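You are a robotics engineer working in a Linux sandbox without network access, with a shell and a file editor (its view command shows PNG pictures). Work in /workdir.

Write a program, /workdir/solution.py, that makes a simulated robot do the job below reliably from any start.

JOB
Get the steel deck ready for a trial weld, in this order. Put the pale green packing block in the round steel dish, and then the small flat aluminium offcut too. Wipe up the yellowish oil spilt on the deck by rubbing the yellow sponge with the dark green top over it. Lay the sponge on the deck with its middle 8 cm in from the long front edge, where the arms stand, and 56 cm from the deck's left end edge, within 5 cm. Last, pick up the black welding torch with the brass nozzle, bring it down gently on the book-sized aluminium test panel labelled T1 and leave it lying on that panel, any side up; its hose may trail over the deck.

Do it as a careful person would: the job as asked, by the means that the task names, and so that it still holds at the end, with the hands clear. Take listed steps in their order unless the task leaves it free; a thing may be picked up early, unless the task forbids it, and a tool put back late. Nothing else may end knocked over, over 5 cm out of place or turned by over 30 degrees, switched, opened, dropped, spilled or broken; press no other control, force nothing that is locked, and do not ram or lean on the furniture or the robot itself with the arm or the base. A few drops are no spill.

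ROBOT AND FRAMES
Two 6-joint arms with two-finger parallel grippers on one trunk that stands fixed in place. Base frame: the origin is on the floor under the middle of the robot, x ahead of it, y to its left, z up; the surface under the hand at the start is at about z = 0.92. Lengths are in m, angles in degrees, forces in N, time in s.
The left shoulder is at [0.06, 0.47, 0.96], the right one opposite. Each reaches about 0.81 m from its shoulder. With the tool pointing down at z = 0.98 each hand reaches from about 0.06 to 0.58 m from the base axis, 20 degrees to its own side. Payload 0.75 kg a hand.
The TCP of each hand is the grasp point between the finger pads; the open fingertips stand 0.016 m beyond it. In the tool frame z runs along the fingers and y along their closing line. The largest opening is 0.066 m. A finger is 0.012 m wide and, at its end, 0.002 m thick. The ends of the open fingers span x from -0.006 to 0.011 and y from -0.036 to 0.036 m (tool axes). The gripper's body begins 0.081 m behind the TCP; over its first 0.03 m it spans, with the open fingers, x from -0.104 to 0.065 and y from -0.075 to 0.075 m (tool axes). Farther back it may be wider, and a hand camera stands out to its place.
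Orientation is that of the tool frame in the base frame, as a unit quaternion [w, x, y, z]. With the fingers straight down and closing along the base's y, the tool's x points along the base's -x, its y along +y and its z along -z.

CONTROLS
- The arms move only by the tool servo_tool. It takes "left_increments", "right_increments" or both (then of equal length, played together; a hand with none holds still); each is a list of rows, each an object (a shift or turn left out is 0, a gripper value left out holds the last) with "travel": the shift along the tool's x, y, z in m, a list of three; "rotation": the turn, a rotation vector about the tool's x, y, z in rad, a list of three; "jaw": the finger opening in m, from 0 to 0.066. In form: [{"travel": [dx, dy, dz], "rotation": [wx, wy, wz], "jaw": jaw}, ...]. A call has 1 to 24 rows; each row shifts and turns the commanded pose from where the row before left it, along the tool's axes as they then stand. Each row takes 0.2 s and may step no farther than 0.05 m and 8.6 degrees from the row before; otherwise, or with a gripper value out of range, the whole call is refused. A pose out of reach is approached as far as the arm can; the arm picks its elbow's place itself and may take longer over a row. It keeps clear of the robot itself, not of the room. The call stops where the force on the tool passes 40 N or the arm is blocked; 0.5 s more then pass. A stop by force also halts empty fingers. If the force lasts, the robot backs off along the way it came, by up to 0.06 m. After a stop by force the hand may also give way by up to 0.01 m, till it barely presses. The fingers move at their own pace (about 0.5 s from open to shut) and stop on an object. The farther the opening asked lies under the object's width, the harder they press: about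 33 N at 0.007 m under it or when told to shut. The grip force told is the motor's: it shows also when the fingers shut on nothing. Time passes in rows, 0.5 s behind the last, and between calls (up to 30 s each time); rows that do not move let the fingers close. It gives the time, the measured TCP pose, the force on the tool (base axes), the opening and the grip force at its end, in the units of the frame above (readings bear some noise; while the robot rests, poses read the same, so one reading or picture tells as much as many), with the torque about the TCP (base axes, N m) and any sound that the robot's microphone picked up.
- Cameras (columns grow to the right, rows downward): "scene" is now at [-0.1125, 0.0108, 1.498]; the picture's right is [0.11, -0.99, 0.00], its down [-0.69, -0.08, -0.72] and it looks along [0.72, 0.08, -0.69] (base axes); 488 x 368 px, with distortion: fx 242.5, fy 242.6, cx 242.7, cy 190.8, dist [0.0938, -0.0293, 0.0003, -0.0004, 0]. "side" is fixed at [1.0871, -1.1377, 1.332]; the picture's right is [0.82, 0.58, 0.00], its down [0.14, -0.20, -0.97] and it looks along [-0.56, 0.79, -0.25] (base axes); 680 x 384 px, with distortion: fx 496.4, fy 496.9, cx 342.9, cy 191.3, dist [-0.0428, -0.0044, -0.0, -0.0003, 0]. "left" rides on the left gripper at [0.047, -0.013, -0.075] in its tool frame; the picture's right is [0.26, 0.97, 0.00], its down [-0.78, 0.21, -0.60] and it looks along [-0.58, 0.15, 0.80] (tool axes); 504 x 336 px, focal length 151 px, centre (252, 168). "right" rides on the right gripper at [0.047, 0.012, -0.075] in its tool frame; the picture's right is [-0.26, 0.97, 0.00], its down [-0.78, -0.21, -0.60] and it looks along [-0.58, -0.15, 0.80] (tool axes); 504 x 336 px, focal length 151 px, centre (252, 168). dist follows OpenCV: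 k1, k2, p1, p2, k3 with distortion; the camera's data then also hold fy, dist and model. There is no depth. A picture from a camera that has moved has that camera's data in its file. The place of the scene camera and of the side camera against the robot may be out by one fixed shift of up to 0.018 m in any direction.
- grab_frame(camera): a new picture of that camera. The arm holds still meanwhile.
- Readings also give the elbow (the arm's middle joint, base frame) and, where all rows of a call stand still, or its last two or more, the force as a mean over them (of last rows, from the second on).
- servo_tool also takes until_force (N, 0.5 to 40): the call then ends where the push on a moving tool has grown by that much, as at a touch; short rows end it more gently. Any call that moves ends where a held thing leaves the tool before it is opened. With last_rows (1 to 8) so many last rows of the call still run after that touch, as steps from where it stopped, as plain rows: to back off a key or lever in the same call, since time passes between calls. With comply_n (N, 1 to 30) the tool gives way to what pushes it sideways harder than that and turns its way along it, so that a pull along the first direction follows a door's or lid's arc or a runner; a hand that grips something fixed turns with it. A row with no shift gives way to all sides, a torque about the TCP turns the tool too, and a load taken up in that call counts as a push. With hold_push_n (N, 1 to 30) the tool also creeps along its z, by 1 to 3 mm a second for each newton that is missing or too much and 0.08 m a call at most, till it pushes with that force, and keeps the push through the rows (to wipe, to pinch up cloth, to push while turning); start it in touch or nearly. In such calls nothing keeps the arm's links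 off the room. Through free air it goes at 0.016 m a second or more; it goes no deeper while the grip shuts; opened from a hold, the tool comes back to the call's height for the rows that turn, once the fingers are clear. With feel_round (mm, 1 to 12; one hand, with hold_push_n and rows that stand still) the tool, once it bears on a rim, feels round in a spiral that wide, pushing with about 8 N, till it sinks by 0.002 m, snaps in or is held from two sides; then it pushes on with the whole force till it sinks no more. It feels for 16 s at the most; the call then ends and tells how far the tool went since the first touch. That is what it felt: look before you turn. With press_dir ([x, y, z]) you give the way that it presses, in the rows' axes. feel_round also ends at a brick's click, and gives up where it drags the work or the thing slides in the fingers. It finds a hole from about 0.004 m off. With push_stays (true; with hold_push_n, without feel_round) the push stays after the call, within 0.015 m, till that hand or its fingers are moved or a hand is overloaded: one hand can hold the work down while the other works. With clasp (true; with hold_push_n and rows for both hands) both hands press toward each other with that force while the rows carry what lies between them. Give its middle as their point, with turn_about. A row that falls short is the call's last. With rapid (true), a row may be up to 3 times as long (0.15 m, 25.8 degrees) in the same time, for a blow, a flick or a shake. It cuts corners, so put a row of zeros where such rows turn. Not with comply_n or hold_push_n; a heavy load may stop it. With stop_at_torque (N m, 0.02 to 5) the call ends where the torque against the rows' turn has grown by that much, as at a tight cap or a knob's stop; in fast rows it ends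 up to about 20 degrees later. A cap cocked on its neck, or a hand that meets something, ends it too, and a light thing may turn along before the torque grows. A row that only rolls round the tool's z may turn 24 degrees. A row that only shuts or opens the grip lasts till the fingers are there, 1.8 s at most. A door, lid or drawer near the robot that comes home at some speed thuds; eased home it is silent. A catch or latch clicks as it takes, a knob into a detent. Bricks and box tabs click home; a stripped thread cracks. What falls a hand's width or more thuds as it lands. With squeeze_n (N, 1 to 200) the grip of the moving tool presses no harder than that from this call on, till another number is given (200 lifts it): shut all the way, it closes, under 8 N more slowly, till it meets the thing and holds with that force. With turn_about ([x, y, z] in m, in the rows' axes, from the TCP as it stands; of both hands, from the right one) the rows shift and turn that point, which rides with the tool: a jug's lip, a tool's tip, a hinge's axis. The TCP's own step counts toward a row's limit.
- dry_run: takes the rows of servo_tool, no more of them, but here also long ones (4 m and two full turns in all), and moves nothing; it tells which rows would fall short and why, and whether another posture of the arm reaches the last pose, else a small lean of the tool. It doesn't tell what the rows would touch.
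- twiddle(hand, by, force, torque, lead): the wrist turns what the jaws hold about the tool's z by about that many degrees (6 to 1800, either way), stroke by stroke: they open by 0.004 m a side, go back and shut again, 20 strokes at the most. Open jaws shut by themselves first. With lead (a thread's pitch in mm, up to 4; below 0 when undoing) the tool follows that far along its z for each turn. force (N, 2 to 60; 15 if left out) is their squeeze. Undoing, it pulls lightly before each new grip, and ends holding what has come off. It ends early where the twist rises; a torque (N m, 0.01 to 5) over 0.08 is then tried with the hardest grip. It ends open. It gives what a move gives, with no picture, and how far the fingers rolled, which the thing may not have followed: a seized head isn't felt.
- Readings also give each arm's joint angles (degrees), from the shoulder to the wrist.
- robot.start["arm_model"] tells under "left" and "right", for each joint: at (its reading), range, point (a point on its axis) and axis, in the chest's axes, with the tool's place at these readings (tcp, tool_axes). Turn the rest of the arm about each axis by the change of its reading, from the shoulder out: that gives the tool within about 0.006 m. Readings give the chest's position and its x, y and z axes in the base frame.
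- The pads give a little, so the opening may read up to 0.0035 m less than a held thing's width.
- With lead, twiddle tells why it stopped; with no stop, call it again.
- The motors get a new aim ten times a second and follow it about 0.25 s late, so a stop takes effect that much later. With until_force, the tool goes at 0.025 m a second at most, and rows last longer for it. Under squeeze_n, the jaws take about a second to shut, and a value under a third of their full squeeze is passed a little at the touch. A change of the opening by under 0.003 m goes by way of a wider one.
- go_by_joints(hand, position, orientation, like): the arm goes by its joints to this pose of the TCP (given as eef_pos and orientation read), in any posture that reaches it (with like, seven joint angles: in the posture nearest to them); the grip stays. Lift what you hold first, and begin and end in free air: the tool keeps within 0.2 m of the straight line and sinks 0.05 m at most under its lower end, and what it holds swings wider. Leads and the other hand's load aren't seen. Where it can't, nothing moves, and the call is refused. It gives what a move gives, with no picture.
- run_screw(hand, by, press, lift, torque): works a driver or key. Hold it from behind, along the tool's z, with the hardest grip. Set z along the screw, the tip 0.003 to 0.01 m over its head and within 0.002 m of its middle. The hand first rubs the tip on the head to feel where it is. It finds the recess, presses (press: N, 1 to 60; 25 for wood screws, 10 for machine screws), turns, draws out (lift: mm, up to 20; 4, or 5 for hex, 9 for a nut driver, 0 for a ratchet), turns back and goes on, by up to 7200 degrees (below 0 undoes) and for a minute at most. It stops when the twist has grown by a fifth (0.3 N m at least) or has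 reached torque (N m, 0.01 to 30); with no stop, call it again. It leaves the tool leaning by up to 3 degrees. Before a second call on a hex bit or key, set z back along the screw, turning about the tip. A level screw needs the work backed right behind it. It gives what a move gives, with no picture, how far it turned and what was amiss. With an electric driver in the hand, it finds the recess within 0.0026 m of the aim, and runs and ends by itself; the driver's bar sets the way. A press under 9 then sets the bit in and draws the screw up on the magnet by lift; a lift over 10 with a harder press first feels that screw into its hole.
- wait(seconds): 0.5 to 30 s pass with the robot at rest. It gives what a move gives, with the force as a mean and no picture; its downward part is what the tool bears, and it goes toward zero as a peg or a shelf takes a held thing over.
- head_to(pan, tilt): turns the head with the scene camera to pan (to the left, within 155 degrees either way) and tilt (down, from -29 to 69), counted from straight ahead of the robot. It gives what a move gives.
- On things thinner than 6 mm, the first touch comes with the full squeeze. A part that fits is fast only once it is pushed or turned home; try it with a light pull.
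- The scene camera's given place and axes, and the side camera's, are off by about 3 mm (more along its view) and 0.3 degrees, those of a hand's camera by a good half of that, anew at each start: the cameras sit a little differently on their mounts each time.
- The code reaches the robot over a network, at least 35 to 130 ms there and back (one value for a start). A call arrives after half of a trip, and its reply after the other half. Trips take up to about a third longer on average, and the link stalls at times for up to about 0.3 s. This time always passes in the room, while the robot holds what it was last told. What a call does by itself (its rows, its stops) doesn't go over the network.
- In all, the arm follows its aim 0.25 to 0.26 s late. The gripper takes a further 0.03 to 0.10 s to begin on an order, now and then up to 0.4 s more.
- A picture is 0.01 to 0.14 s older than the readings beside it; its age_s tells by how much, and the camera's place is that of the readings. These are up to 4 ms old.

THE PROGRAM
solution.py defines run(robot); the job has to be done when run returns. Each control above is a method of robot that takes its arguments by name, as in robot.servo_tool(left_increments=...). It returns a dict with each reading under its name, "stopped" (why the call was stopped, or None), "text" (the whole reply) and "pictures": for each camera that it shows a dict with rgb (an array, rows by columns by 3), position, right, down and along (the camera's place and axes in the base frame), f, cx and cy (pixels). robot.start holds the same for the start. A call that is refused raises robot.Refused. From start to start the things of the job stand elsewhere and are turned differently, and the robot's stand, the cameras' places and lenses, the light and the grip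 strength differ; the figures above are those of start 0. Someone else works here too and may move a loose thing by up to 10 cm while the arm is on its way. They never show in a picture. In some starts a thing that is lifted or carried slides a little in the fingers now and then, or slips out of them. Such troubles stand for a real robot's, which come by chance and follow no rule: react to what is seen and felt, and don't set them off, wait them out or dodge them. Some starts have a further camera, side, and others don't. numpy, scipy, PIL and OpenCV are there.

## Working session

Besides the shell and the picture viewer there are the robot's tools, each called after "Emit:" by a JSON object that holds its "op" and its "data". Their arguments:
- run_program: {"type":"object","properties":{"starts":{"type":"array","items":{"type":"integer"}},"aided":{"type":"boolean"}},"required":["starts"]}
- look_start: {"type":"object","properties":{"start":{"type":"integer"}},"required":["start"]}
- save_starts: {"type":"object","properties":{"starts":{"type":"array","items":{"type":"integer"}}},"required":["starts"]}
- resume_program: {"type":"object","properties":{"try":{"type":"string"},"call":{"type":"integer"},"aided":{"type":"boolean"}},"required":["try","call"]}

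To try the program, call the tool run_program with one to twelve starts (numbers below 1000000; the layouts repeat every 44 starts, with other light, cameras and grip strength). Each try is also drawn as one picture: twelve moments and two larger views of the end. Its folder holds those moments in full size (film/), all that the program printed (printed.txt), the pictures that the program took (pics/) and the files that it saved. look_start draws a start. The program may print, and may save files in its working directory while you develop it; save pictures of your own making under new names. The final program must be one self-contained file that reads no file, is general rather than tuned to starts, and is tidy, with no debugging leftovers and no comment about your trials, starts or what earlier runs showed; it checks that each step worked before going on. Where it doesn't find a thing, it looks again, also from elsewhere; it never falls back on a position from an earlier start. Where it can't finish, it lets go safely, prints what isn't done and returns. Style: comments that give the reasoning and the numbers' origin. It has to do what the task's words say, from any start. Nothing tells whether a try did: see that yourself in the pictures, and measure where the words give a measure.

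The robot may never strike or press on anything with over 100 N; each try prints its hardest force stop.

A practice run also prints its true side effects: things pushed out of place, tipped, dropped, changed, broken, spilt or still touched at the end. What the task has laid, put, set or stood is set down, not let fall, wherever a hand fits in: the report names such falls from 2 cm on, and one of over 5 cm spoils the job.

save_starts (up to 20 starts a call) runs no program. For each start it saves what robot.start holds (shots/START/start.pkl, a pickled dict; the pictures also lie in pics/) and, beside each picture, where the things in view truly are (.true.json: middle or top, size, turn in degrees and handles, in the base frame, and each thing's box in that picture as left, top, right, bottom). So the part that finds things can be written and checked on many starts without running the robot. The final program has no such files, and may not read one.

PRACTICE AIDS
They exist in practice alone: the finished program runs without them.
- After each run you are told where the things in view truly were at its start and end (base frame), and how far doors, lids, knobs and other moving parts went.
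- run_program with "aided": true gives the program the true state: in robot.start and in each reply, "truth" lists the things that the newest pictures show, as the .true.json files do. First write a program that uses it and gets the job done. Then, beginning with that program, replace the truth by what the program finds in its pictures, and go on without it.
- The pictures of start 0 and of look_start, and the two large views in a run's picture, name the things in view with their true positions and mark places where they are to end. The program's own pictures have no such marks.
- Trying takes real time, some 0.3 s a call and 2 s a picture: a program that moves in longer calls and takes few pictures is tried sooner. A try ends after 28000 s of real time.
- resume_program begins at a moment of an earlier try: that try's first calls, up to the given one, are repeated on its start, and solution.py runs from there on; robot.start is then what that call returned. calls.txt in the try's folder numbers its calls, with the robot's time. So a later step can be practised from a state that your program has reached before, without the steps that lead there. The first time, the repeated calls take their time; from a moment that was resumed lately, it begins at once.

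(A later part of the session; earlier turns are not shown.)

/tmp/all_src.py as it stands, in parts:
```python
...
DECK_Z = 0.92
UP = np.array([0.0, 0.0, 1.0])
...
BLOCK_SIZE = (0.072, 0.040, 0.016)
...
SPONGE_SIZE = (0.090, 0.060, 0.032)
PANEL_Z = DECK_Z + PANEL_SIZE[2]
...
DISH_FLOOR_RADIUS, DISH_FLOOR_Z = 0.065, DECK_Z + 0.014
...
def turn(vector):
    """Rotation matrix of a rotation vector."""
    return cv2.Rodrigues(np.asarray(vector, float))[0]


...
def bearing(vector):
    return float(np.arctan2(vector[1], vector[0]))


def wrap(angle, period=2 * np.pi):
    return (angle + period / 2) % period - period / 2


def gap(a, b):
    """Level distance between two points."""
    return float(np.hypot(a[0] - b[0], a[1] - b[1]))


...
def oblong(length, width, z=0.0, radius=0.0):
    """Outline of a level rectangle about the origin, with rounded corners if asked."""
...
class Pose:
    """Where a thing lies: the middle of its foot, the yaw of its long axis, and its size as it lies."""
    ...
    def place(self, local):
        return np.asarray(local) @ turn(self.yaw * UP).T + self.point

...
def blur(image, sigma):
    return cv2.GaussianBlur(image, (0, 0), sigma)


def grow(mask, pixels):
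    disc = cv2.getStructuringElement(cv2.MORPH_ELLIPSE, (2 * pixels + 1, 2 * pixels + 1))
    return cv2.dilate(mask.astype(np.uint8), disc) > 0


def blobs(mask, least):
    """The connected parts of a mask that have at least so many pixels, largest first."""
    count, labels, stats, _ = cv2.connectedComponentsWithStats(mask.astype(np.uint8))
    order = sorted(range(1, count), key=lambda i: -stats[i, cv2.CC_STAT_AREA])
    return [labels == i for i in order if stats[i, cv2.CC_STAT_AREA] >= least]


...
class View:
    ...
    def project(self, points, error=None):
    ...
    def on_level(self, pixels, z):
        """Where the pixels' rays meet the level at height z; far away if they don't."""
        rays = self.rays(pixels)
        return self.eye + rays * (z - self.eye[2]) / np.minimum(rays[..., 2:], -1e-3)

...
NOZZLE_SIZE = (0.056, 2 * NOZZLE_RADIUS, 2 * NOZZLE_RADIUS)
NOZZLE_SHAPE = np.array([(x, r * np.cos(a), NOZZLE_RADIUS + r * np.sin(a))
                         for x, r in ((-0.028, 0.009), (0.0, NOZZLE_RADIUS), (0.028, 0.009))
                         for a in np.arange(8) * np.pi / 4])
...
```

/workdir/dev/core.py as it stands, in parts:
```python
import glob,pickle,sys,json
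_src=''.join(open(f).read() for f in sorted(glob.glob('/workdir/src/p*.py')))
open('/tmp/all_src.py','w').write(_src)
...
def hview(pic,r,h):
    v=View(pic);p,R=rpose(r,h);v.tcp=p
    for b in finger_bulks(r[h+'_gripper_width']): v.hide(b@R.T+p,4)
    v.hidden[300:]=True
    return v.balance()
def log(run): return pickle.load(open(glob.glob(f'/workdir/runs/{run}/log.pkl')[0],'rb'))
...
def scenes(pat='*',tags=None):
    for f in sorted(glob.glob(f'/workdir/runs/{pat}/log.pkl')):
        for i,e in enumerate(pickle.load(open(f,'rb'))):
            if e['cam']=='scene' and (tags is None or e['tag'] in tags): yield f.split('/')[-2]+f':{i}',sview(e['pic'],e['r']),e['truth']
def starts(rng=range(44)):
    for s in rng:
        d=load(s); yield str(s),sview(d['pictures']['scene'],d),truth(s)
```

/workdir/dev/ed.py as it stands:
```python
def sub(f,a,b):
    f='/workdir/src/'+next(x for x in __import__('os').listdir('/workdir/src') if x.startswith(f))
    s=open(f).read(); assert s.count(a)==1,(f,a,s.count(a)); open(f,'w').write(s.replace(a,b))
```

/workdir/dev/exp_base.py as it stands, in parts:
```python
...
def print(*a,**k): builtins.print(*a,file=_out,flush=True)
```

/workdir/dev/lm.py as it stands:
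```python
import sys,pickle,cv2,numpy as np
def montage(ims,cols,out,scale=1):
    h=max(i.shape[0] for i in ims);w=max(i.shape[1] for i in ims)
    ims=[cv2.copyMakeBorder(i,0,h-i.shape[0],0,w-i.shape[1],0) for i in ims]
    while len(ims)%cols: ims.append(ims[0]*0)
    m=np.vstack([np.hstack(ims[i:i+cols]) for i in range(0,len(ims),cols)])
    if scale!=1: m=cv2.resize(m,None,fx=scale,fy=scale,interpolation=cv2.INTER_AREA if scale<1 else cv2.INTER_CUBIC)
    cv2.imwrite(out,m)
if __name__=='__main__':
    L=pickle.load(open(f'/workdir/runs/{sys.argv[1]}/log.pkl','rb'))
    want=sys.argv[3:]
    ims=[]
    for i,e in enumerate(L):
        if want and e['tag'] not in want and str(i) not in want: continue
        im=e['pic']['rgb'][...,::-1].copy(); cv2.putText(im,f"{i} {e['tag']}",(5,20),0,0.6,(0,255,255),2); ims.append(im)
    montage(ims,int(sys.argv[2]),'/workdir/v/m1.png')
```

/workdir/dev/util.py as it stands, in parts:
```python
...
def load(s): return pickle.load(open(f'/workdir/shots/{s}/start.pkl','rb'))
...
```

View /workdir/v/m1.png

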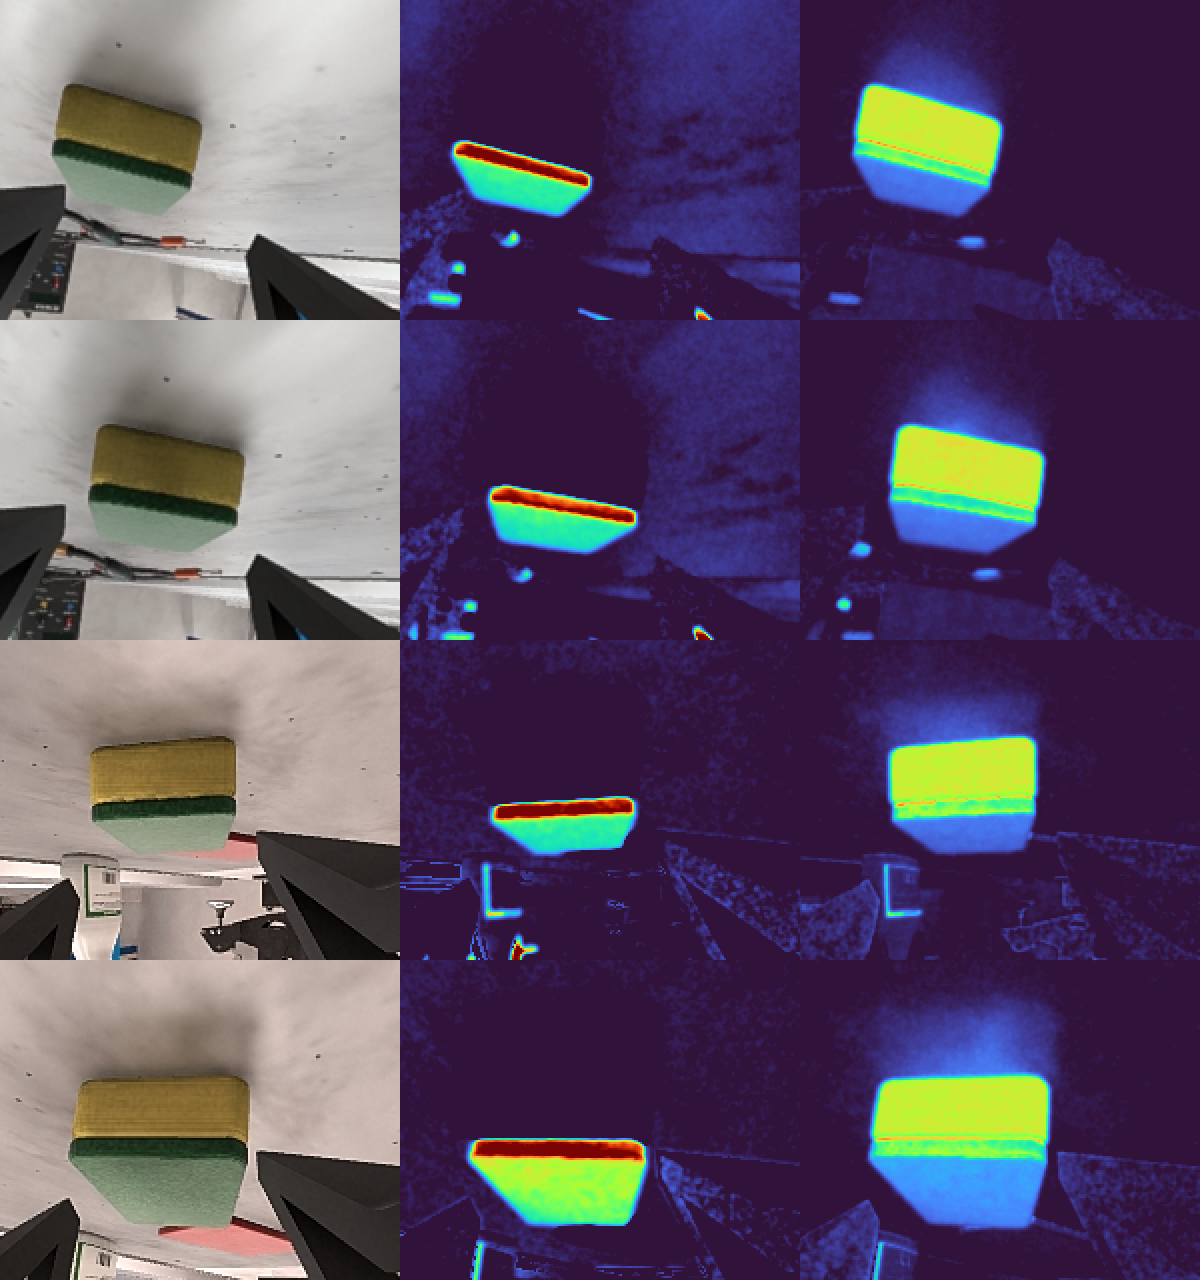

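View /workdir/v/m2.png

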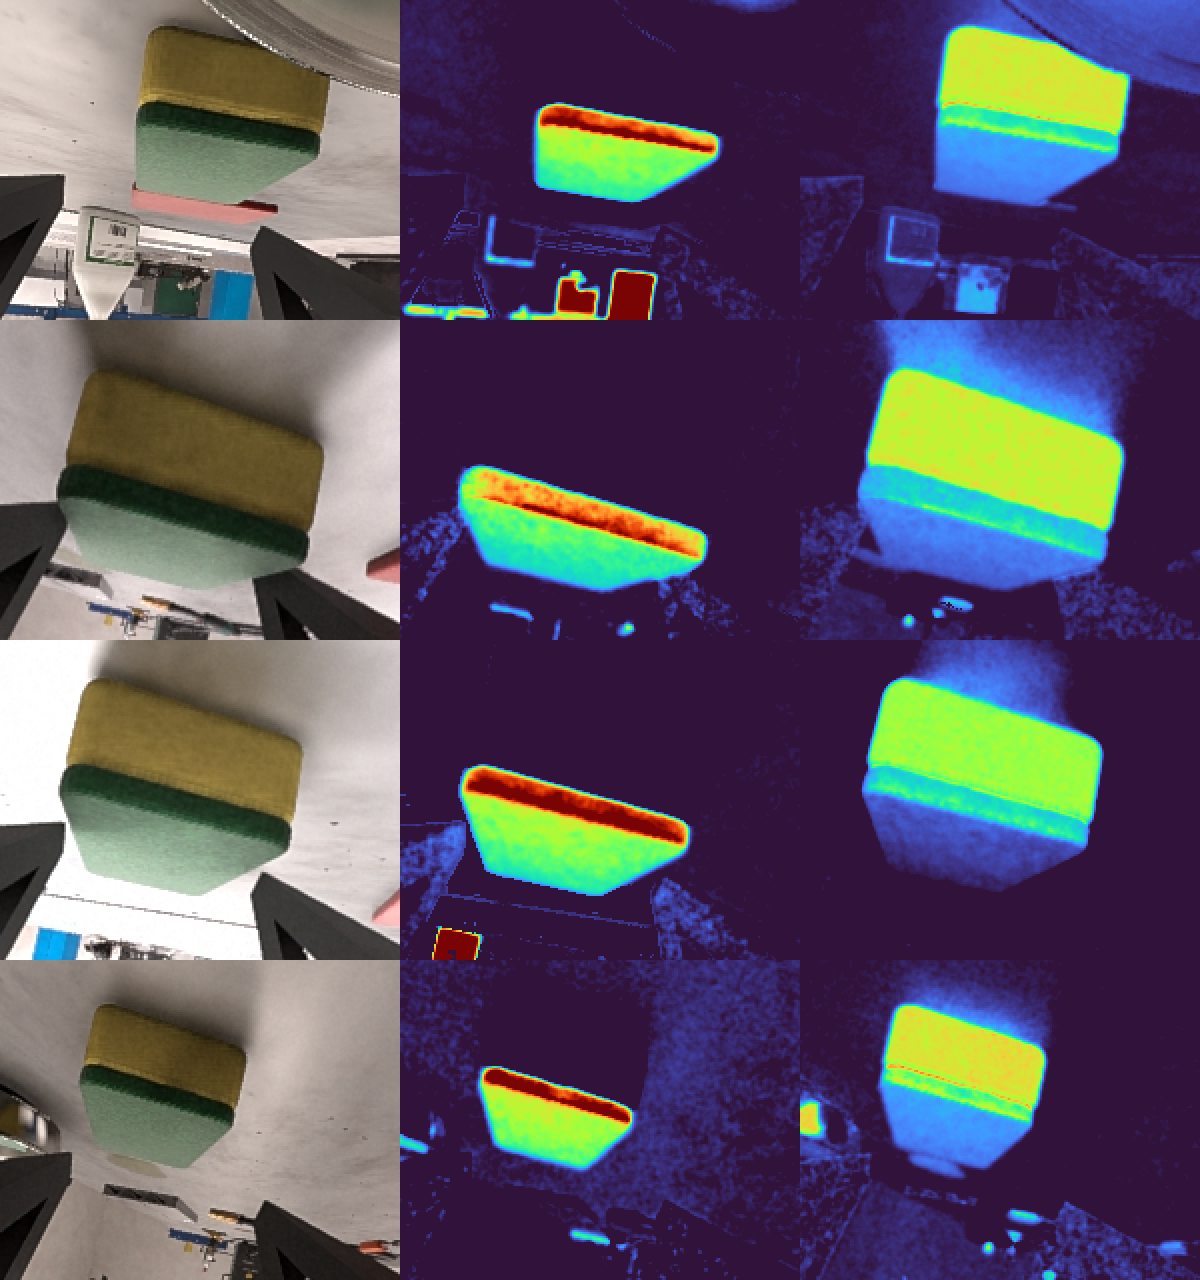

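```bash
cd /workdir && cp -r src src_bak1 && cat > src/p2_solid.py <<'E'
# ---------------------------------------------------------------- the block and the sponge

# How far a hand's lean (about x and y) and height may be from what is believed.
HAND_DOUBT = np.array([0.045, 0.045, 0.004])

BLOCK_SHAPE = np.vstack([oblong(*BLOCK_SIZE[:2]), oblong(BLOCK_SIZE[0], 0.028, BLOCK_SIZE[2])])     # its sides lean inward
FOAM_HEIGHT = 0.025             # the rest of the sponge is its green layer
SPONGE_ON_SIDE = (SPONGE_SIZE[0], SPONGE_SIZE[2], SPONGE_SIZE[1])


def sponge_slice(bottom, top, quarters):
    """A layer of the sponge once it is rolled by so many quarter turns. At -1 the green faces its left."""
    points = np.vstack([oblong(*SPONGE_SIZE[:2], z - SPONGE_SIZE[2] / 2, 0.007) for z in (bottom, top)])
    return points @ turn([quarters * np.pi / 2, 0, 0]).T + SPONGE_SIZE[2 - quarters % 2] / 2 * UP


def green_patches(view):
    """The green patches, each with the yellow foam that borders on it and a guess at what it is.

    Against the deck, the block is about half as much yellower as it is greener,
    the sponge's top 0.8 times as much, and the torch's teal rings hardly at all.
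    At a grazing angle the sponge's top pales to the block's tint; its foam still tells.
    """
    least = 8 if view.tcp is None else 40
    shade = np.maximum(view.value, 0.3)             # divided by this, colours are alike in light and shade
    greenness = view.green / shade * ~view.hidden
    foams = blobs((view.yellow / shade > 0.28) & (greenness < 0.065) & (view.green > -0.6 * view.yellow) & ~view.hidden,
                  least // 2)
    for patch in blobs(greenness > 0.065, least):
        strong = patch & (view.green >= np.median(view.green[patch]))
        tint = np.median(view.yellow[strong]) / np.median(view.green[strong])
        depth = np.median(greenness[strong])
        near = grow(patch, 2)
        foam = np.any([foam for foam in foams if (foam & near).any()] + [np.zeros_like(patch)], axis=0)
        if 0.2 < tint < 0.66 and 0.08 < depth < 0.27 and foam.sum() < 0.25 * patch.sum():
            name = "block"
        else:
            name = "sponge" if 0.2 < tint and (foam.any() or 0.55 < tint < 1.3 and depth > 0.16) else None
        # A little under half the colour's strength marks the outline however soft the picture is.
        for core in blobs(patch & (greenness > 0.4 * np.median(greenness[patch])), least)[:1]:
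            yield name, core, foam


def outline_of(view, patch):
    """Pixels round a patch, without those where the robot or the picture's frame cuts it."""
    fine = cv2.resize(blur(patch.astype(np.float32), 0.7), None, fx=3, fy=3) > 0.5
    contours, _ = cv2.findContours(fine.astype(np.uint8), cv2.RETR_EXTERNAL, cv2.CHAIN_APPROX_NONE)
    if not contours:
        return np.zeros((0, 2))
    pixels = (max(contours, key=len)[::3, 0] + 0.5) / 3 - 0.5
    cut = grow(view.hidden, 2)
    cut[:2] = cut[-2:] = cut[:, :2] = cut[:, -2:] = True
    index = np.rint(pixels).astype(int)
    return pixels[~cut[index[:, 1], index[:, 0]]]


def hull_distance(corners, pixels):
    """How far each pixel lies outside (positive) the convex outline of the corners."""
    hull = corners[cv2.convexHull(corners.astype(np.float32), returnPoints=False)[:, 0]]
    sides = np.roll(hull, -1, 0) - hull
    normals = sides[:, ::-1] * (1, -1) / (np.linalg.norm(sides, axis=1, keepdims=True) + 1e-9)
    return (pixels @ normals.T - (hull * normals).sum(1)).max(1)


def overlap(view, corners, patch):
    """The share that a patch and the convex outline of these pixels have in common."""
    drawn = np.zeros(patch.shape, np.uint8)
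    hull = cv2.convexHull(np.clip(np.rint(corners * 8), -30000, 30000).astype(np.int32))
    cv2.fillConvexPoly(drawn, hull, 1, shift=3)
    drawn = (drawn > 0) & ~view.hidden
    return (drawn & patch).sum() / (drawn | patch).sum()


def fit_shape(view, parts, size, z):
    """Fits a thing that stands at height z. Its parts are pairs of a patch and the convex shape that makes it.

    Seen from a hand, the known size and the perspective also tell how the hand
    truly leans and how high it is. Returns a score (the overlap of shapes and
    patches, less a toll on an unlikely error), the pose and that error of the hand.
    """
    patches, shapes = zip(*parts)
    outlines = [outline_of(view, patch) for patch in patches]
    if min(map(len, outlines)) < 8:
        return 0.0, None, None
    middle = view.on_level(np.argwhere(patches[0]).mean(0)[::-1], z + shapes[0][:, 2].mean())
    # Neighbouring outline pixels err together, so they count as about 40 findings.
    weight = min(1.0, np.sqrt(40 / sum(map(len, outlines)))) / 0.6
    free = 3 if view.tcp is None else 6

    def corners(q):
        return [view.project(Pose((q[0], q[1], z), q[2]).place(shape), q[3:] if len(q) > 3 else None) for shape in shapes]

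    def misfit(q):
        off = np.hstack(list(map(hull_distance, corners(q), outlines)))
        return np.r_[weight * off / (1 + (off / 1.5) ** 2) ** 0.25, q[3:] / HAND_DOUBT[:len(q) - 3]]

    scale = np.r_[0.002, 0.002, 0.05, HAND_DOUBT / 3]
    lopsided = abs(shapes[-1][:, 1].mean()) > 0.001
    fits = [least_squares(misfit, (middle[0], middle[1], yaw), x_scale=scale[:3], max_nfev=15)
            for yaw in np.arange(8 if lopsided else 4) * np.pi / 4]
    # A hand's lean can make the wrong way round look best at first, so the runner-up is followed too.
    fits = [least_squares(misfit, np.r_[fit.x, np.zeros(free - 3)], x_scale=scale[:free], max_nfev=30)
            for fit in sorted(fits, key=lambda fit: fit.cost)[:1 if view.tcp is None else 3]]
    q = min(fits, key=lambda fit: fit.cost).x
    error = np.r_[q[3:], np.zeros(6 - free)]
    score = np.mean([overlap(view, drawn, patch) for drawn, patch in zip(corners(q), patches)])
    return score - 0.01 * ((error / HAND_DOUBT) ** 2).sum(), Pose((q[0], q[1], z), q[2], size), error


def best_fit(view, options, z, near, reach):
    """The best of some (parts, size) options that lie within reach of a point: (score, pose, hand error)."""
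    best = (0.0, None, None)
    for parts, size in options:
        if best[0] < 0.85 and gap(view.on_level(np.argwhere(parts[0][0]).mean(0)[::-1], z + size[2] / 2), near) < reach:
            best = max(best, fit_shape(view, parts, size, z), key=lambda fit: fit[0])
    return best


def find_block(view, z, near, reach):
    patches = [patch for name, patch, _ in green_patches(view) if name == "block"]
    shapes = [BLOCK_SHAPE]
    if z == DISH_FLOOR_Z:
        # The dish mirrors the block's colour, but far more dimly than its lit faces show it.
        patches = [blobs(patch & (view.green > 0.5 * np.percentile(view.green[patch], 95)), 1)[0] for patch in patches]
        shapes.append(BLOCK_SHAPE[4:])
    return best_fit(view, [([(patch, shape)], BLOCK_SIZE) for patch in patches for shape in shapes], z, near, reach)


def find_sponge(view, z, near, reach):
    """Fits its whole outline, and that of the layer that faces the camera. After a fall it may lie any way up."""
    options = []
    for name, green, foam in green_patches(view):
        if name != "sponge":
            continue
        whole = ~grow(~grow(green | foam, 2), 2)
        layers = {"green": (green, FOAM_HEIGHT, SPONGE_SIZE[2]), "foam": (foam, 0.0, FOAM_HEIGHT)}
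        for quarters, layer in ((0, "green"), (-1, "green"), (-1, "foam"), (2, "foam")):
            patch, bottom, top = layers[layer]
            parts = [(whole, sponge_slice(0.0, SPONGE_SIZE[2], quarters)), (patch, sponge_slice(bottom, top, quarters))]
            options.append((parts, SPONGE_ON_SIDE if quarters % 2 else SPONGE_SIZE))
    return best_fit(view, options, z, near, reach)


E
PYTHONPATH=/workdir/dev python3 - <<'E'
from ed import sub
sub('p5','''            score, pose, _ = fit_shape(view, patch, NOZZLE_SHAPE, z)''','''            score, pose, _ = fit_shape(view, [(patch, NOZZLE_SHAPE)], NOZZLE_SIZE, z)''')
E
cd dev && cat > t31.py <<'E'
from core import *
import time
def tyaw(t):
    c=np.array(t['corners']);d=[c[1]-c[0],c[2]-c[1]];d=max(d,key=np.linalg.norm);return bearing(d)
pat=sys.argv[1];out=[]
for f in sorted(glob.glob(f'/workdir/runs/{pat}/log.pkl')):
    L=pickle.load(open(f,'rb'));run=f.split('/')[-2]
    for i,e in enumerate(L):
        if e['cam']=='scene' or 'sponge' not in e['tag']: continue
        t=[x for x in e['seen'] or [] if x['name']=='sponge']
        if not t: continue
        t=t[0];c=np.array(t['centre'])
        v=hview(e['pic'],e['r'],e['cam']);t0=time.process_time()
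        s,p,err=find_sponge(v,DECK_Z,c,0.15);dt=time.process_time()-t0
        if p is None: print(run,i,'NONE',c);continue
        d=(p.point-c)[:2]*1000;dy=np.degrees(wrap(p.yaw-tyaw(t),np.pi))
        flag='' if s>.85 and abs(dy)<8 and abs(c[2]-DECK_Z-p.size[2]/2)<.004 else '  <<<<'
        out.append(s)
        if flag or len(sys.argv)>2: print(run,i,'%.2f'%s,'w%.0f'%(p.size[1]*1000),'cz %.3f'%c[2],d.round(0),'dyaw %.1f'%dy,np.degrees(err[:2]).round(1),round(err[2]*1000,1),'%.2fs'%dt,flag)
print(len(out),np.percentile(out,[5,25,50,75]))
E
python3 t31.py '01[0-4]*'
```

```text
011_start19 33 0.17 w32 cz 1.005 [ -4. -33.] dyaw -90.0 [-12.6   1.4] -23.1 1.00s   <<<<
011_start19 34 NONE [0.441 0.759 1.047]
011_start19 35 NONE [0.442 0.761 1.063]
011_start19 36 0.70 w32 cz 0.963 [-10.  13.] dyaw -66.4 [ 0.2 -6.9] -8.5 0.77s   <<<<
011_start42 31 NONE [0.401 0.629 0.995]
011_start42 32 NONE [0.401 0.639 1.026]
011_start42 33 NONE [0.401 0.65  1.04 ]
011_start42 34 NONE [0.4   0.662 1.047]
011_start42 36 NONE [0.382 0.616 0.981]
011_start42 37 NONE [0.381 0.627 1.008]
011_start42 39 NONE [0.383 0.617 0.981]
011_start42 40 NONE [0.382 0.63  1.006]
011_start42 42 NONE [0.381 0.616 0.981]
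011_start42 43 NONE [0.38  0.629 1.007]
011_start42 45 NONE [0.382 0.618 0.981]
011_start42 46 NONE [0.381 0.629 1.007]
011_start42 48 NONE [0.382 0.621 0.981]
011_start42 49 NONE [0.381 0.633 1.006]
011_start42 51 NONE [0.383 0.627 0.982]
011_start42 52 0.08 w60 cz 1.008 [-5. 20.] dyaw -80.0 [ 8.  -5.1] -31.4 0.60s   <<<<
013_start19 24 0.82 w60 cz 0.938 [-3. -2.] dyaw -4.0 [ 7.  -1.7] 4.6 0.94s   <<<<
013_start4 50 NONE [0.414 0.712 1.007]
013_start4 52 NONE [0.414 0.709 1.007]
013_start4 54 NONE [0.418 0.712 1.007]
013_start4 56 NONE [0.415 0.71  1.006]
014_start47 44 0.82 w32 cz 0.953 [13. -8.] dyaw -13.9 [ 1.5 -5.1] -4.8 0.59s   <<<<
014_start47 46 0.78 w32 cz 0.953 [11. -2.] dyaw -1.8 [-0.4 -1.2] 5.3 0.45s   <<<<
014_start47 48 0.78 w32 cz 0.953 [10. -2.] dyaw -1.8 [-0.5 -0.8] 6.0 0.59s   <<<<
014_start47 50 0.83 w32 cz 0.953 [11. -1.] dyaw -1.6 [ 0.3 -1.9] 3.2 0.58s   <<<<
014_start47 52 0.81 w32 cz 0.953 [13.  0.] dyaw -1.5 [ 0.2 -1.9] 4.7 0.49s   <<<<
014_start47 54 0.79 w32 cz 0.953 [10. -2.] dyaw -1.7 [-0.5 -1.1] 5.3 0.54s   <<<<
014_start47 56 0.82 w32 cz 0.953 [11. -1.] dyaw -1.5 [ 0.1 -1.6] 4.2 0.66s   <<<<
014_start48 33 0.81 w32 cz 0.953 [ 5. -8.] dyaw -0.4 [ 3.7 -2.4] 1.9 0.56s   <<<<
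014_start54 20 0.84 w60 cz 0.938 [-4. -4.] dyaw -3.7 [-3.7 -7. ] -4.4 0.67s   <<<<
014_start54 24 0.80 w60 cz 0.936 [-1.  1.] dyaw -3.3 [ 3.4 -5.9] -3.0 0.59s   <<<<
014_start61 29 0.87 w60 cz 0.936 [3. 3.] dyaw -10.6 [-0.9 -3.8] -4.7 0.16s   <<<<
014_start67 23 0.81 w32 cz 0.953 [  1. -13.] dyaw -2.9 [-4.7 -1.5] -3.3 0.75s   <<<<
014_start67 24 0.84 w32 cz 0.953 [ 0. -7.] dyaw -3.2 [-1.6  0.4] -3.1 0.85s   <<<<
014_start67 25 0.84 w32 cz 0.953 [ 0. -5.] dyaw -3.7 [0.  1.3] -2.9 0.74s   <<<<
014_start71 21 NONE [ 0.266 -0.084  0.937]
014_start71 22 0.70 w32 cz 0.954 [ 1. -1.] dyaw -80.6 [-6.9  3.8] 3.7 0.93s   <<<<
164 [0.808 0.913 0.94  0.955]
```

```bash
cd /workdir && PYTHONPATH=/workdir/dev python3 - <<'E'
from ed import sub
sub('p2','''SPONGE_ON_SIDE = (SPONGE_SIZE[0], SPONGE_SIZE[2], SPONGE_SIZE[1])
''','''SPONGE_ON_SIDE = (SPONGE_SIZE[0], SPONGE_SIZE[2], 0.066)        # it bears 3 mm outside what shows of its sides
''')
sub('p2','''    return points @ turn([quarters * np.pi / 2, 0, 0]).T + SPONGE_SIZE[2 - quarters % 2] / 2 * UP
''','''    return points @ turn([quarters * np.pi / 2, 0, 0]).T + (SPONGE_SIZE, SPONGE_ON_SIDE)[quarters % 2][2] / 2 * UP
''')
E
cd dev && cat > t32.py <<'E'
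from core import *
import itertools
def tyaw(t):
    c=np.array(t['corners']);d=[c[1]-c[0],c[2]-c[1]];d=max(d,key=np.linalg.norm);return bearing(d)
S={'sponge':[],'block':[]}
for tag,v,T in itertools.chain(starts(),scenes('014*',['survey:corner','survey:panel'])):
    for name,key,f in (('sponge','sponge',find_sponge),('block','packing block',find_block)):
        if key not in T: continue
        t=T[key];c=np.array(t['centre'])
        if name=='block' and ':' in tag: continue
        z=DECK_Z if name=='sponge' or c[2]<.94 else PANEL_Z
        s,p,_=f(v,z,(.5,0),.75)
        if p is None: print(tag,name,'NONE',c);continue
        d=(p.point-c)[:2]*1000;dy=np.degrees(wrap(p.yaw-tyaw(t),np.pi)) if 'corners' in t else 0
        S[name].append(s)
        if s<.72 or np.linalg.norm(d)>28 or abs(dy)>9 or abs(c[2]-z-p.size[2]/2)>.005: print(tag,name,'%.2f'%s,'w%.0f'%(p.size[1]*1000),c,d.round(),round(dy))
for k in S: print(k,len(S[k]),np.percentile(S[k],[0,5,50]))
E
python3 t32.py
```

```text
0 sponge NONE [0.558 0.105 0.936]
1 sponge 0.94 w60 [0.522 0.339 0.936] [25. 27.] 89
5 sponge 0.89 w60 [0.516 0.221 0.936] [21. 27.] 89
7 sponge NONE [0.543 0.116 0.936]
8 sponge NONE [0.532 0.336 0.936]
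11 sponge 0.62 w60 [0.487 0.296 0.936] [  4. -14.] -72
11 block 0.24 w40 [ 0.347 -0.242  0.95 ] [ 17. -10.] 0
12 sponge NONE [0.548 0.209 0.936]
13 sponge NONE [0.594 0.185 0.936]
16 sponge NONE [0.636 0.214 0.936]
20 sponge NONE [0.504 0.077 0.936]
21 sponge NONE [0.514 0.257 0.936]
26 sponge NONE [0.433 0.166 0.936]
28 sponge NONE [0.503 0.23  0.936]
31 sponge NONE [0.555 0.096 0.936]
32 sponge NONE [0.48  0.1   0.936]
33 sponge NONE [0.483 0.161 0.936]
35 sponge NONE [0.606 0.187 0.936]
37 sponge NONE [0.549 0.214 0.936]
38 sponge NONE [0.579 0.183 0.936]
39 sponge NONE [0.533 0.07  0.936]
40 sponge NONE [0.534 0.1   0.936]
42 sponge NONE [0.609 0.179 0.936]
014_start47:45 sponge NONE [ 0.652 -0.012  0.953]
014_start47:47 sponge NONE [ 0.652 -0.012  0.953]
014_start47:49 sponge NONE [ 0.652 -0.012  0.953]
014_start47:51 sponge NONE [ 0.652 -0.012  0.953]
014_start47:53 sponge NONE [ 0.652 -0.012  0.953]
014_start47:55 sponge NONE [ 0.652 -0.012  0.953]
014_start48:38 sponge NONE [ 0.304 -0.1    0.952]
014_start48:39 sponge NONE [ 0.304 -0.1    0.952]
014_start48:43 sponge NONE [ 0.304 -0.1    0.952]
014_start48:47 sponge NONE [ 0.304 -0.1    0.952]
014_start71:23 sponge NONE [0.284 0.573 0.016]
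014_start71:24 sponge NONE [0.284 0.573 0.016]
014_start71:25 sponge NONE [0.284 0.573 0.016]
014_start71:26 sponge NONE [0.284 0.573 0.016]
014_start71:27 sponge NONE [0.284 0.573 0.016]
014_start71:28 sponge NONE [0.284 0.573 0.016]
014_start71:29 sponge NONE [0.284 0.573 0.016]
014_start71:30 sponge NONE [0.284 0.573 0.016]
014_start71:31 sponge NONE [0.284 0.573 0.016]
014_start71:32 sponge NONE [0.284 0.573 0.016]
014_start71:33 sponge NONE [0.284 0.573 0.016]
014_start71:34 sponge NONE [0.284 0.573 0.016]
014_start71:35 sponge NONE [0.284 0.573 0.016]
014_start71:36 sponge NONE [0.284 0.573 0.016]
014_start71:37 sponge NONE [0.284 0.573 0.016]
014_start71:38 sponge NONE [0.284 0.573 0.016]
014_start71:39 sponge NONE [0.284 0.573 0.016]
014_start71:40 sponge NONE [0.284 0.573 0.016]
014_start71:41 sponge NONE [0.284 0.573 0.016]
014_start71:42 sponge NONE [0.284 0.573 0.016]
014_start71:43 sponge NONE [0.284 0.573 0.016]
014_start71:44 sponge NONE [0.284 0.573 0.016]
014_start71:45 sponge NONE [0.284 0.573 0.016]
014_start71:46 sponge NONE [0.284 0.573 0.016]
014_start71:47 sponge NONE [0.284 0.573 0.016]
014_start71:48 sponge NONE [0.284 0.573 0.016]
014_start71:49 sponge NONE [0.284 0.573 0.016]
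014_start71:50 sponge NONE [0.284 0.573 0.016]
014_start71:51 sponge NONE [0.284 0.573 0.016]
014_start71:52 sponge NONE [0.284 0.573 0.016]
014_start71:53 sponge NONE [0.284 0.573 0.016]
014_start71:54 sponge NONE [0.284 0.573 0.016]
014_start71:55 sponge NONE [0.284 0.573 0.016]
014_start71:56 sponge NONE [0.284 0.573 0.016]
014_start71:57 sponge NONE [0.284 0.573 0.016]
014_start71:58 sponge NONE [0.284 0.573 0.016]
014_start71:59 sponge NONE [0.284 0.573 0.016]
014_start71:60 sponge NONE [0.284 0.573 0.016]
014_start71:61 sponge NONE [0.284 0.573 0.016]
014_start71:62 sponge NONE [0.284 0.573 0.016]
sponge 155 [0.615 0.86  0.931]
block 44 [0.242 0.742 0.863]
```

```bash
cd /workdir && python3 - <<'E'
s=open('src/p2_solid.py').read()
a=s.index('def green_patches(view):');b=s.index('def outline_of')
s=s[:a]+'''def coloured_patches(view):
    """What may be the block or the sponge: (name, its green patch, the yellow foam that borders on that).

    Against the deck, the block is about half as much yellower as it is greener,
    the sponge's top 0.8 times as much, and the torch's teal rings hardly at all.
    At a grazing angle the sponge's top pales to the block's tint; its foam still tells.
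    """
    least = 8 if view.tcp is None else 40
    shade = np.maximum(view.value, 0.3)             # divided by this, colours are alike in light and shade
    greenness = view.green / shade * ~view.hidden
    yellow = (view.yellow / shade > 0.28) & (greenness < 0.065) & (view.green > -0.6 * view.yellow) & ~view.hidden
    foams, blank = blobs(yellow, least // 2), np.zeros_like(yellow)
    for patch in blobs(greenness > 0.065, least):
        strong = patch & (view.green >= np.median(view.green[patch]))
        tint = np.median(view.yellow[strong]) / np.median(view.green[strong])
        depth, near = np.median(greenness[strong]), grow(patch, 2)
        foam = np.any([blank] + [foam for foam in foams if (foam & near).any()], axis=0)
        # A little under half the colour's strength marks the outline however soft the picture is.
        for core in blobs(patch & (greenness > 0.4 * np.median(greenness[patch])), least)[:1]:
            if 0.2 < tint < 0.66 and 0.08 < depth < 0.27 and foam.sum() < 0.25 * patch.sum():
                yield "block", core, blank
            elif 0.2 < tint and (foam.any() or 0.55 < tint < 1.3 and depth > 0.16):
                yield "sponge", core, foam
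    for foam in foams:
        if foam.sum() > 8 * least:
            yield "sponge", blank, foam


'''+s[b:]
s=s.replace('in green_patches(view)','in coloured_patches(view)')
open('src/p2_solid.py','w').write(s)
E
cd dev && python3 t32.py | grep -v start71; cat > t32old.py <<'E'
import glob
exec(open('/workdir/dev/core.py').read().replace('/workdir/src/p','/workdir/src_bak1/p'))
print([(tag,round(float(find_sponge(v,DECK_Z,(.5,0),.75)[0]),2)) for tag,v,T in starts((0,1,5,7,8,11,12,13,16,20,21,26,28))])
E
python3 t32old.py
```

```text
0 sponge NONE [0.558 0.105 0.936]
1 sponge 0.94 w60 [0.522 0.339 0.936] [25. 27.] 89
5 sponge 0.89 w60 [0.516 0.221 0.936] [21. 27.] 89
7 sponge NONE [0.543 0.116 0.936]
8 sponge NONE [0.532 0.336 0.936]
11 sponge 0.62 w60 [0.487 0.296 0.936] [  4. -14.] -72
11 block 0.24 w40 [ 0.347 -0.242  0.95 ] [ 17. -10.] 0
12 sponge NONE [0.548 0.209 0.936]
13 sponge NONE [0.594 0.185 0.936]
16 sponge NONE [0.636 0.214 0.936]
20 sponge NONE [0.504 0.077 0.936]
21 sponge NONE [0.514 0.257 0.936]
26 sponge 0.86 w32 [0.433 0.166 0.936] [-5. -6.] -1
28 sponge NONE [0.503 0.23  0.936]
31 sponge NONE [0.555 0.096 0.936]
32 sponge NONE [0.48  0.1   0.936]
33 sponge NONE [0.483 0.161 0.936]
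35 sponge NONE [0.606 0.187 0.936]
37 sponge NONE [0.549 0.214 0.936]
38 sponge NONE [0.579 0.183 0.936]
39 sponge NONE [0.533 0.07  0.936]
40 sponge NONE [0.534 0.1   0.936]
42 sponge NONE [0.609 0.179 0.936]
sponge 166 [0.615 0.858 0.929]
block 44 [0.242 0.742 0.863]
[('0', 0.0), ('1', 0.96), ('5', 0.91), ('7', 0.0), ('8', 0.0), ('11', 0.0), ('12', 0.0), ('13', 0.0), ('16', 0.0), ('20', 0.0), ('21', 0.0), ('26', 0.82), ('28', 0.0)]
```

```bash
cd /workdir && grep -n "^> \(take\|stage\|wipe\|set_down\|let_go\|swing\|close_in\)\|^<!" runs/014_start48/out.txt | cut -c1-130 | sed -n 1,70p
```

```text
11:> take block .
19:> close_in right G(block right p30 r0 o0) 1.342
45:> set_down G(block right p30 r0 o0) P(0.325,0.065,0.934,60 w40)
85:> take offcut .
93:> close_in right G(offcut right p30 r0 o0) 1.361
101:<! close_in the offcut has moved
102:<! take the offcut has moved
103:<! put_in_dish the offcut has moved
104:> let_go
130:> take offcut .
138:> close_in right G(offcut right p30 r0 o0) 1.361
170:> set_down G(offcut right p30 r0 o0) P(0.285,0.085,0.934,61 w24)
194:> wipe_and_lay
204:> take sponge .
211:<! take the sponge isn't where it was
212:<! wipe_and_lay the sponge isn't where it was
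213:> let_go
216:> wipe_and_lay
226:> take sponge .
252:> close_in left G(sponge left p20 r-5 o0) 0.335
293:> stage G(sponge left p20 r0 o0) (0.09,0.06,0.032) . .
300:> set_down G(sponge left p20 r0 o0) P(0.285,-0.080,0.920,-90 w60)
318:> wipe_and_lay
328:> take sponge .
336:> close_in right G(sponge right p10 r0 o0) 1.548
368:<! close_in the right hand lost its grip
369:<! take the right hand lost its grip
370:<! wipe_and_lay the right hand lost its grip
371:> let_go
374:> wipe_and_lay
384:> take sponge .
392:> close_in right G(sponge right p10 r0 o0) 1.399
427:> wipe G(sponge right p10 r0 o0) (0.09,0.032,0.06)
464:> set_down G(sponge right p10 r0 o0) P(0.306,-0.111,0.920,60 w32)
490:> wipe_and_lay
509:> take nozzle .
520:> close_in right G(nozzle right p5 r0 o12) 6.277
562:> take torch .
580:> close_in right G(torch right p15 r5 o21) 5.445
606:> set_down G(torch right p15 r5 o21) P(0.388,-0.448,0.942,-88 w36)
629:> let_go
```

```bash
cd /workdir && sed -n 293,373p runs/014_start48/out.txt | cut -c1-190; grep -n "close_in left G(sponge\|close_in right G(sponge" runs/014_start67/out.txt
```

```text
> stage G(sponge left p20 r0 o0) (0.09,0.06,0.032) . .
> carry G(sponge left p20 r0 o0) P(0.285,-0.080,0.920,-90 w60)
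  #157 216.1 l8  [0.4674, 0.118, 1.0047] d[0, 0, -16] t[1.1, 1.2] F[0, -1, -8] e60 w=0.0358 g=7.6 
  #158 217.1 l2  [0.4638, 0.1219, 1.0176] d[0, -1, -16] t[1.1, 1.1] F[1, -1, -9] e60 w=0.0356 g=7.2 
  #159 220.7 l18  [0.3148, 0.0015, 1.0275] d[48, 42, 2] t[1.0, -7.8] F[6, -11, 5] e71 w=0.0375 g=10.7 stopped in row 16 (left hand): the held thing left the tool; the commanded pose is now t
  #160 221.6 l5  [0.3148, 0.0007, 1.0284] d[48, 41, 3] t[0.7, -8.0] F[4, -9, 5] e71 w=0.0344 g=8.7 stopped in row 2 (left hand): the held thing left the tool; the commanded pose is now the m
  #161 223.7 l5  [0.2688, -0.0374, 1.0279] d[2, 3, 2] t[-0.2, -0.5] F[-7, 16, -1] e63 w=0.0358 g=7.8 
> set_down G(sponge left p20 r0 o0) P(0.285,-0.080,0.920,-90 w60)
  #162 225.8 l8  [0.2877, -0.0755, 0.9674] d[3, 4, 3] t[0.2, -0.5] F[-9, 18, 0] e56 w=0.0358 g=7.8 
  #163 226.6 l1  [0.2863, -0.0808, 0.9674] d[4, 3, 3] t[-0.2, -0.6] F[-10, 22, 0] e55 w=0.0358 g=8.3 
  #164 227.4 l1  [0.2869, -0.0822, 0.9613] d[4, 2, 8] t[-0.4, -0.8] F[2, -4, 7] e56 w=0.0358 g=8.1 
  #165 228.1 l1  [0.2861, -0.0824, 0.9558] d[3, 1, 7] t[-0.2, -0.6] F[2, -4, 6] e56 w=0.0358 g=8.0 
  #166 228.9 l1  [0.2861, -0.0827, 0.9525] d[3, 1, 8] t[-0.2, -0.6] F[2, -5, 7] e57 w=0.0358 g=7.8 
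  #167 229.7 l1  [0.2864, -0.0837, 0.9512] d[4, 0, 10] t[-0.5, -0.6] F[3, -3, 8] e57 w=0.0358 g=7.8 
  #168 230.4 l1  [0.2861, -0.0841, 0.9479] d[3, 0, 11] t[-0.8, -0.7] F[2, -5, 9] e58 w=0.0361 g=8.7 
  #169 231.2 l1  [0.2861, -0.0845, 0.9457] d[3, -1, 13] t[-0.9, -0.6] F[4, -7, 11] e58 w=0.0361 g=8.7 
  #170 232.0 l1  [0.2857, -0.0841, 0.9454] d[3, 0, 8] t[-0.8, -0.4] F[-2, 4, 4] e58 w=0.0361 g=9.0 
  #171 232.9 l1 {'squeeze_n': 200} [0.2863, -0.0825, 0.9438] d[4, 1, 6] t[-0.3, -0.7] F[-3, 8, 2] e58 w=0.0661 g=0.1 
  #172 234.3 l4  [0.2832, -0.0625, 0.9733] d[1, 1, -21] t[1.9, 0.5] F[0, -1, -8] e58 w=0.0661 g=0.0 
> sight left sponge
  #173 PIC 25 left sight:sponge
      find_sponge 0.95 P(0.283,-0.081,0.920,94 w60) [-3.9 -0.1] -2.6
      find_sponge 0.52 P(0.256,-0.056,0.942,5 w60) [-3.6  0.1] -1.8
< sight P(0.283,-0.081,0.920,94 w60)
< wipe_and_lay False
> wipe_and_lay
> survey corner oil sponge
  #174 236.1 l4  [0.2733, -0.0419, 1.038] d[2, -1, -19] t[2.0, 0.4] F[0, -1, -7] e55 w=0.0661 g=0.1 
  #175 239.2 l13  [0.266, 0.4708, 1.1468] d[-4, 1, -3] t[-1.1, 0.5] F[-3, 0, -9] e98 w=0.0661 g=0.0 
  #176 240.1 l0 {'position': [0.27, 0.47, 1.15]} [0.2677, 0.4704, 1.147] d[-2, 0, -3] t[-0.2, 0.7] F[-9, 2, -9] e98 w=0.0661 g=0.1 
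  #178 PIC 26 scene survey:corner
      find_block 0.33 P(0.364,0.076,0.920,85 w40)
      find_block 0.35 P(0.345,0.072,0.942,84 w40)
   known panelP(0.369,-0.357,0.920,78 w150) dishP(0.310,0.070,0.920,0) torchP(0.723,-0.486,0.920,-48 w36) nozzleP(0.562,-0.374,0.920,-1 w22) blockP(0.324,0.067,0.934,61 w40) offcutP(0.287,0.
   truth packing block[0.32, 0.076, 0.942]-117.0 steel parts dish[0.306, 0.082, 0.941]162.0 aluminium offcut[0.277, 0.096, 0.937]-116.0 sponge[0.281, -0.088, 0.936] steel deck[0.57, -0.3, 0.
> take sponge .
  #179 249.7 r12  [0.2858, -0.1201, 1.0458] d[-3, -5, -4] t[-0.9, 0.7] F[-7, -11, -6] e86 w=0.0658 g=0.1 
  #180 250.7 r2  [0.2869, -0.1163, 1.0221] d[-2, -1, 1] t[-0.3, 0.3] F[3, 1, 6] e89 w=0.0658 g=0.0 
> sight right sponge
  #181 PIC 27 right sight:sponge
      find_sponge 0.94 P(0.282,-0.097,0.920,89 w60) [ 3.8 -1.4] -3.6
      find_sponge 0.75 P(0.282,-0.097,0.942,89 w60) [ 4.1 -1.5] 17.9
< sight P(0.282,-0.097,0.920,89 w60)
> close_in right G(sponge right p10 r0 o0) 1.548
  #182 252.1 r2  [0.2786, -0.1099, 1.0006] d[-3, -3, -4] t[-0.5, 0.7] F[-8, -14, -6] e89 w=0.0658 g=0.0 
  #183 252.8 r1  [0.2808, -0.1057, 1.0038] d[-4, -2, -5] t[-0.4, 0.6] F[-8, -13, -4] e87 w=0.0658 g=0.0 
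  #184 253.6 r1  [0.2809, -0.1055, 1.0043] d[-5, -1, -5] t[-0.5, 0.6] F[-9, -13, -6] e87 w=0.0658 g=0.1 
  #185 254.3 r1  [0.2815, -0.1061, 1.0045] d[-5, 0, -5] t[-0.5, 0.7] F[-8, -10, -4] e87 w=0.0658 g=0.2 
> sight right sponge
  #186 PIC 28 right sight:sponge
      find_sponge 0.98 P(0.283,-0.097,0.920,89 w60) [ 0.2 -0.4] -0.1
      find_sponge 0.69 P(0.283,-0.097,0.942,89 w60) [ 0.4 -0.8] 21.7
< sight P(0.283,-0.097,0.920,89 w60)
  #187 255.8 r2  [0.2817, -0.1039, 0.9847] d[-1, 0, 0] t[-0.4, 0.2] F[2, 1, 6] e89 w=0.0658 g=0.1 
> sight right sponge
  #188 PIC 29 right sight:sponge
      find_sponge 0.98 P(0.283,-0.099,0.920,88 w60) [-0.4 -0. ] 1.1
      find_sponge 0.69 P(0.276,-0.105,0.942,88 w32) [-6.3  0.9] 2.9
< sight P(0.283,-0.099,0.920,88 w60)
  #189 257.0 r1  [0.2818, -0.1032, 0.9748] d[-1, 0, 0] t[-0.6, 0.2] F[1, 1, 7] e90 w=0.0658 g=0.1 
> sight right sponge
  #190 PIC 30 right sight:sponge
      find_sponge 0.99 P(0.283,-0.099,0.920,88 w60) [-0.2  0.1] 0.4
      find_sponge 0.59 P(0.301,-0.119,0.942,-0 w60) [-1.4 -5. ] -4.8
< sight P(0.283,-0.099,0.920,88 w60)
  #191 258.1 r1  [0.2817, -0.1026, 0.9726] d[-2, 0, -1] t[-0.5, 0.3] F[2, 2, 5] e91 w=0.0658 g=0.1 
  #192 258.9 r1  [0.2823, -0.1014, 0.9673] d[-2, 1, -1] t[-0.5, 0.3] F[1, 2, 7] e91 w=0.0658 g=0.1 
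  #193 259.7 r1  [0.2825, -0.1016, 0.966] d[-2, 1, -1] t[-0.5, 0.3] F[1, 3, 6] e91 w=0.0658 g=0.1 
  #194 260.6 r1  [0.2835, -0.101, 0.9604] d[-2, 1, 0] t[-0.5, 0.2] F[0, 2, 7] e92 w=0.0658 g=0.1 
  #195 261.3 r1  [0.2834, -0.1008, 0.9583] d[-1, 1, 0] t[-0.5, 0.0] F[1, 1, 8] e92 w=0.0658 g=0.5 
  #196 262.1 r1  [0.2844, -0.0994, 0.9524] d[0, 1, 2] t[-0.2, -0.0] F[3, 2, 8] e93 w=0.0661 g=0.9 
  #197 262.9 r1  [0.2843, -0.0998, 0.9499] d[1, 0, 2] t[-0.1, -0.1] F[3, 1, 8] e93 w=0.0661 g=0.7 
  #198 263.6 r1  [0.2821, -0.0993, 0.9469] d[0, 0, 0] t[-0.5, 0.2] F[2, 1, 6] e93 w=0.0658 g=0.0 
  #199 264.6 r1 {'squeeze_n': 200} [0.2806, -0.0998, 0.9447] d[-1, -1, -2] t[-0.5, 0.3] F[2, 2, 6] e94 w=0.0347 g=0.1 
  #200 265.4 r1  [0.2805, -0.0998, 0.9445] d[-1, -1, -3] t[-0.5, 0.3] F[2, 2, 6] e94 w=0.0347 g=0.2 
<! close_in the right hand lost its grip
<! take the right hand lost its grip
<! wipe_and_lay the right hand lost its grip
> let_go
  #201 266.9 r1 {'squeeze_n': 200} [0.2805, -0.0998, 0.9444] d[-1, -1, -3] t[-0.5, 0.3] F[-2, -1, -1] e94 w=0.0658 g=0.1 
  #202 268.5 r5  [0.2778, -0.1084, 0.9865] d[-4, 0, -20] t[-2.4, 1.5] F[-1, 1, -7] e88 w=0.0658 g=0.1 
254:> close_in left G(sponge left p20 r-15 o0) 0.767
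336:> close_in right G(sponge right p15 r0 o0) 1.378
```

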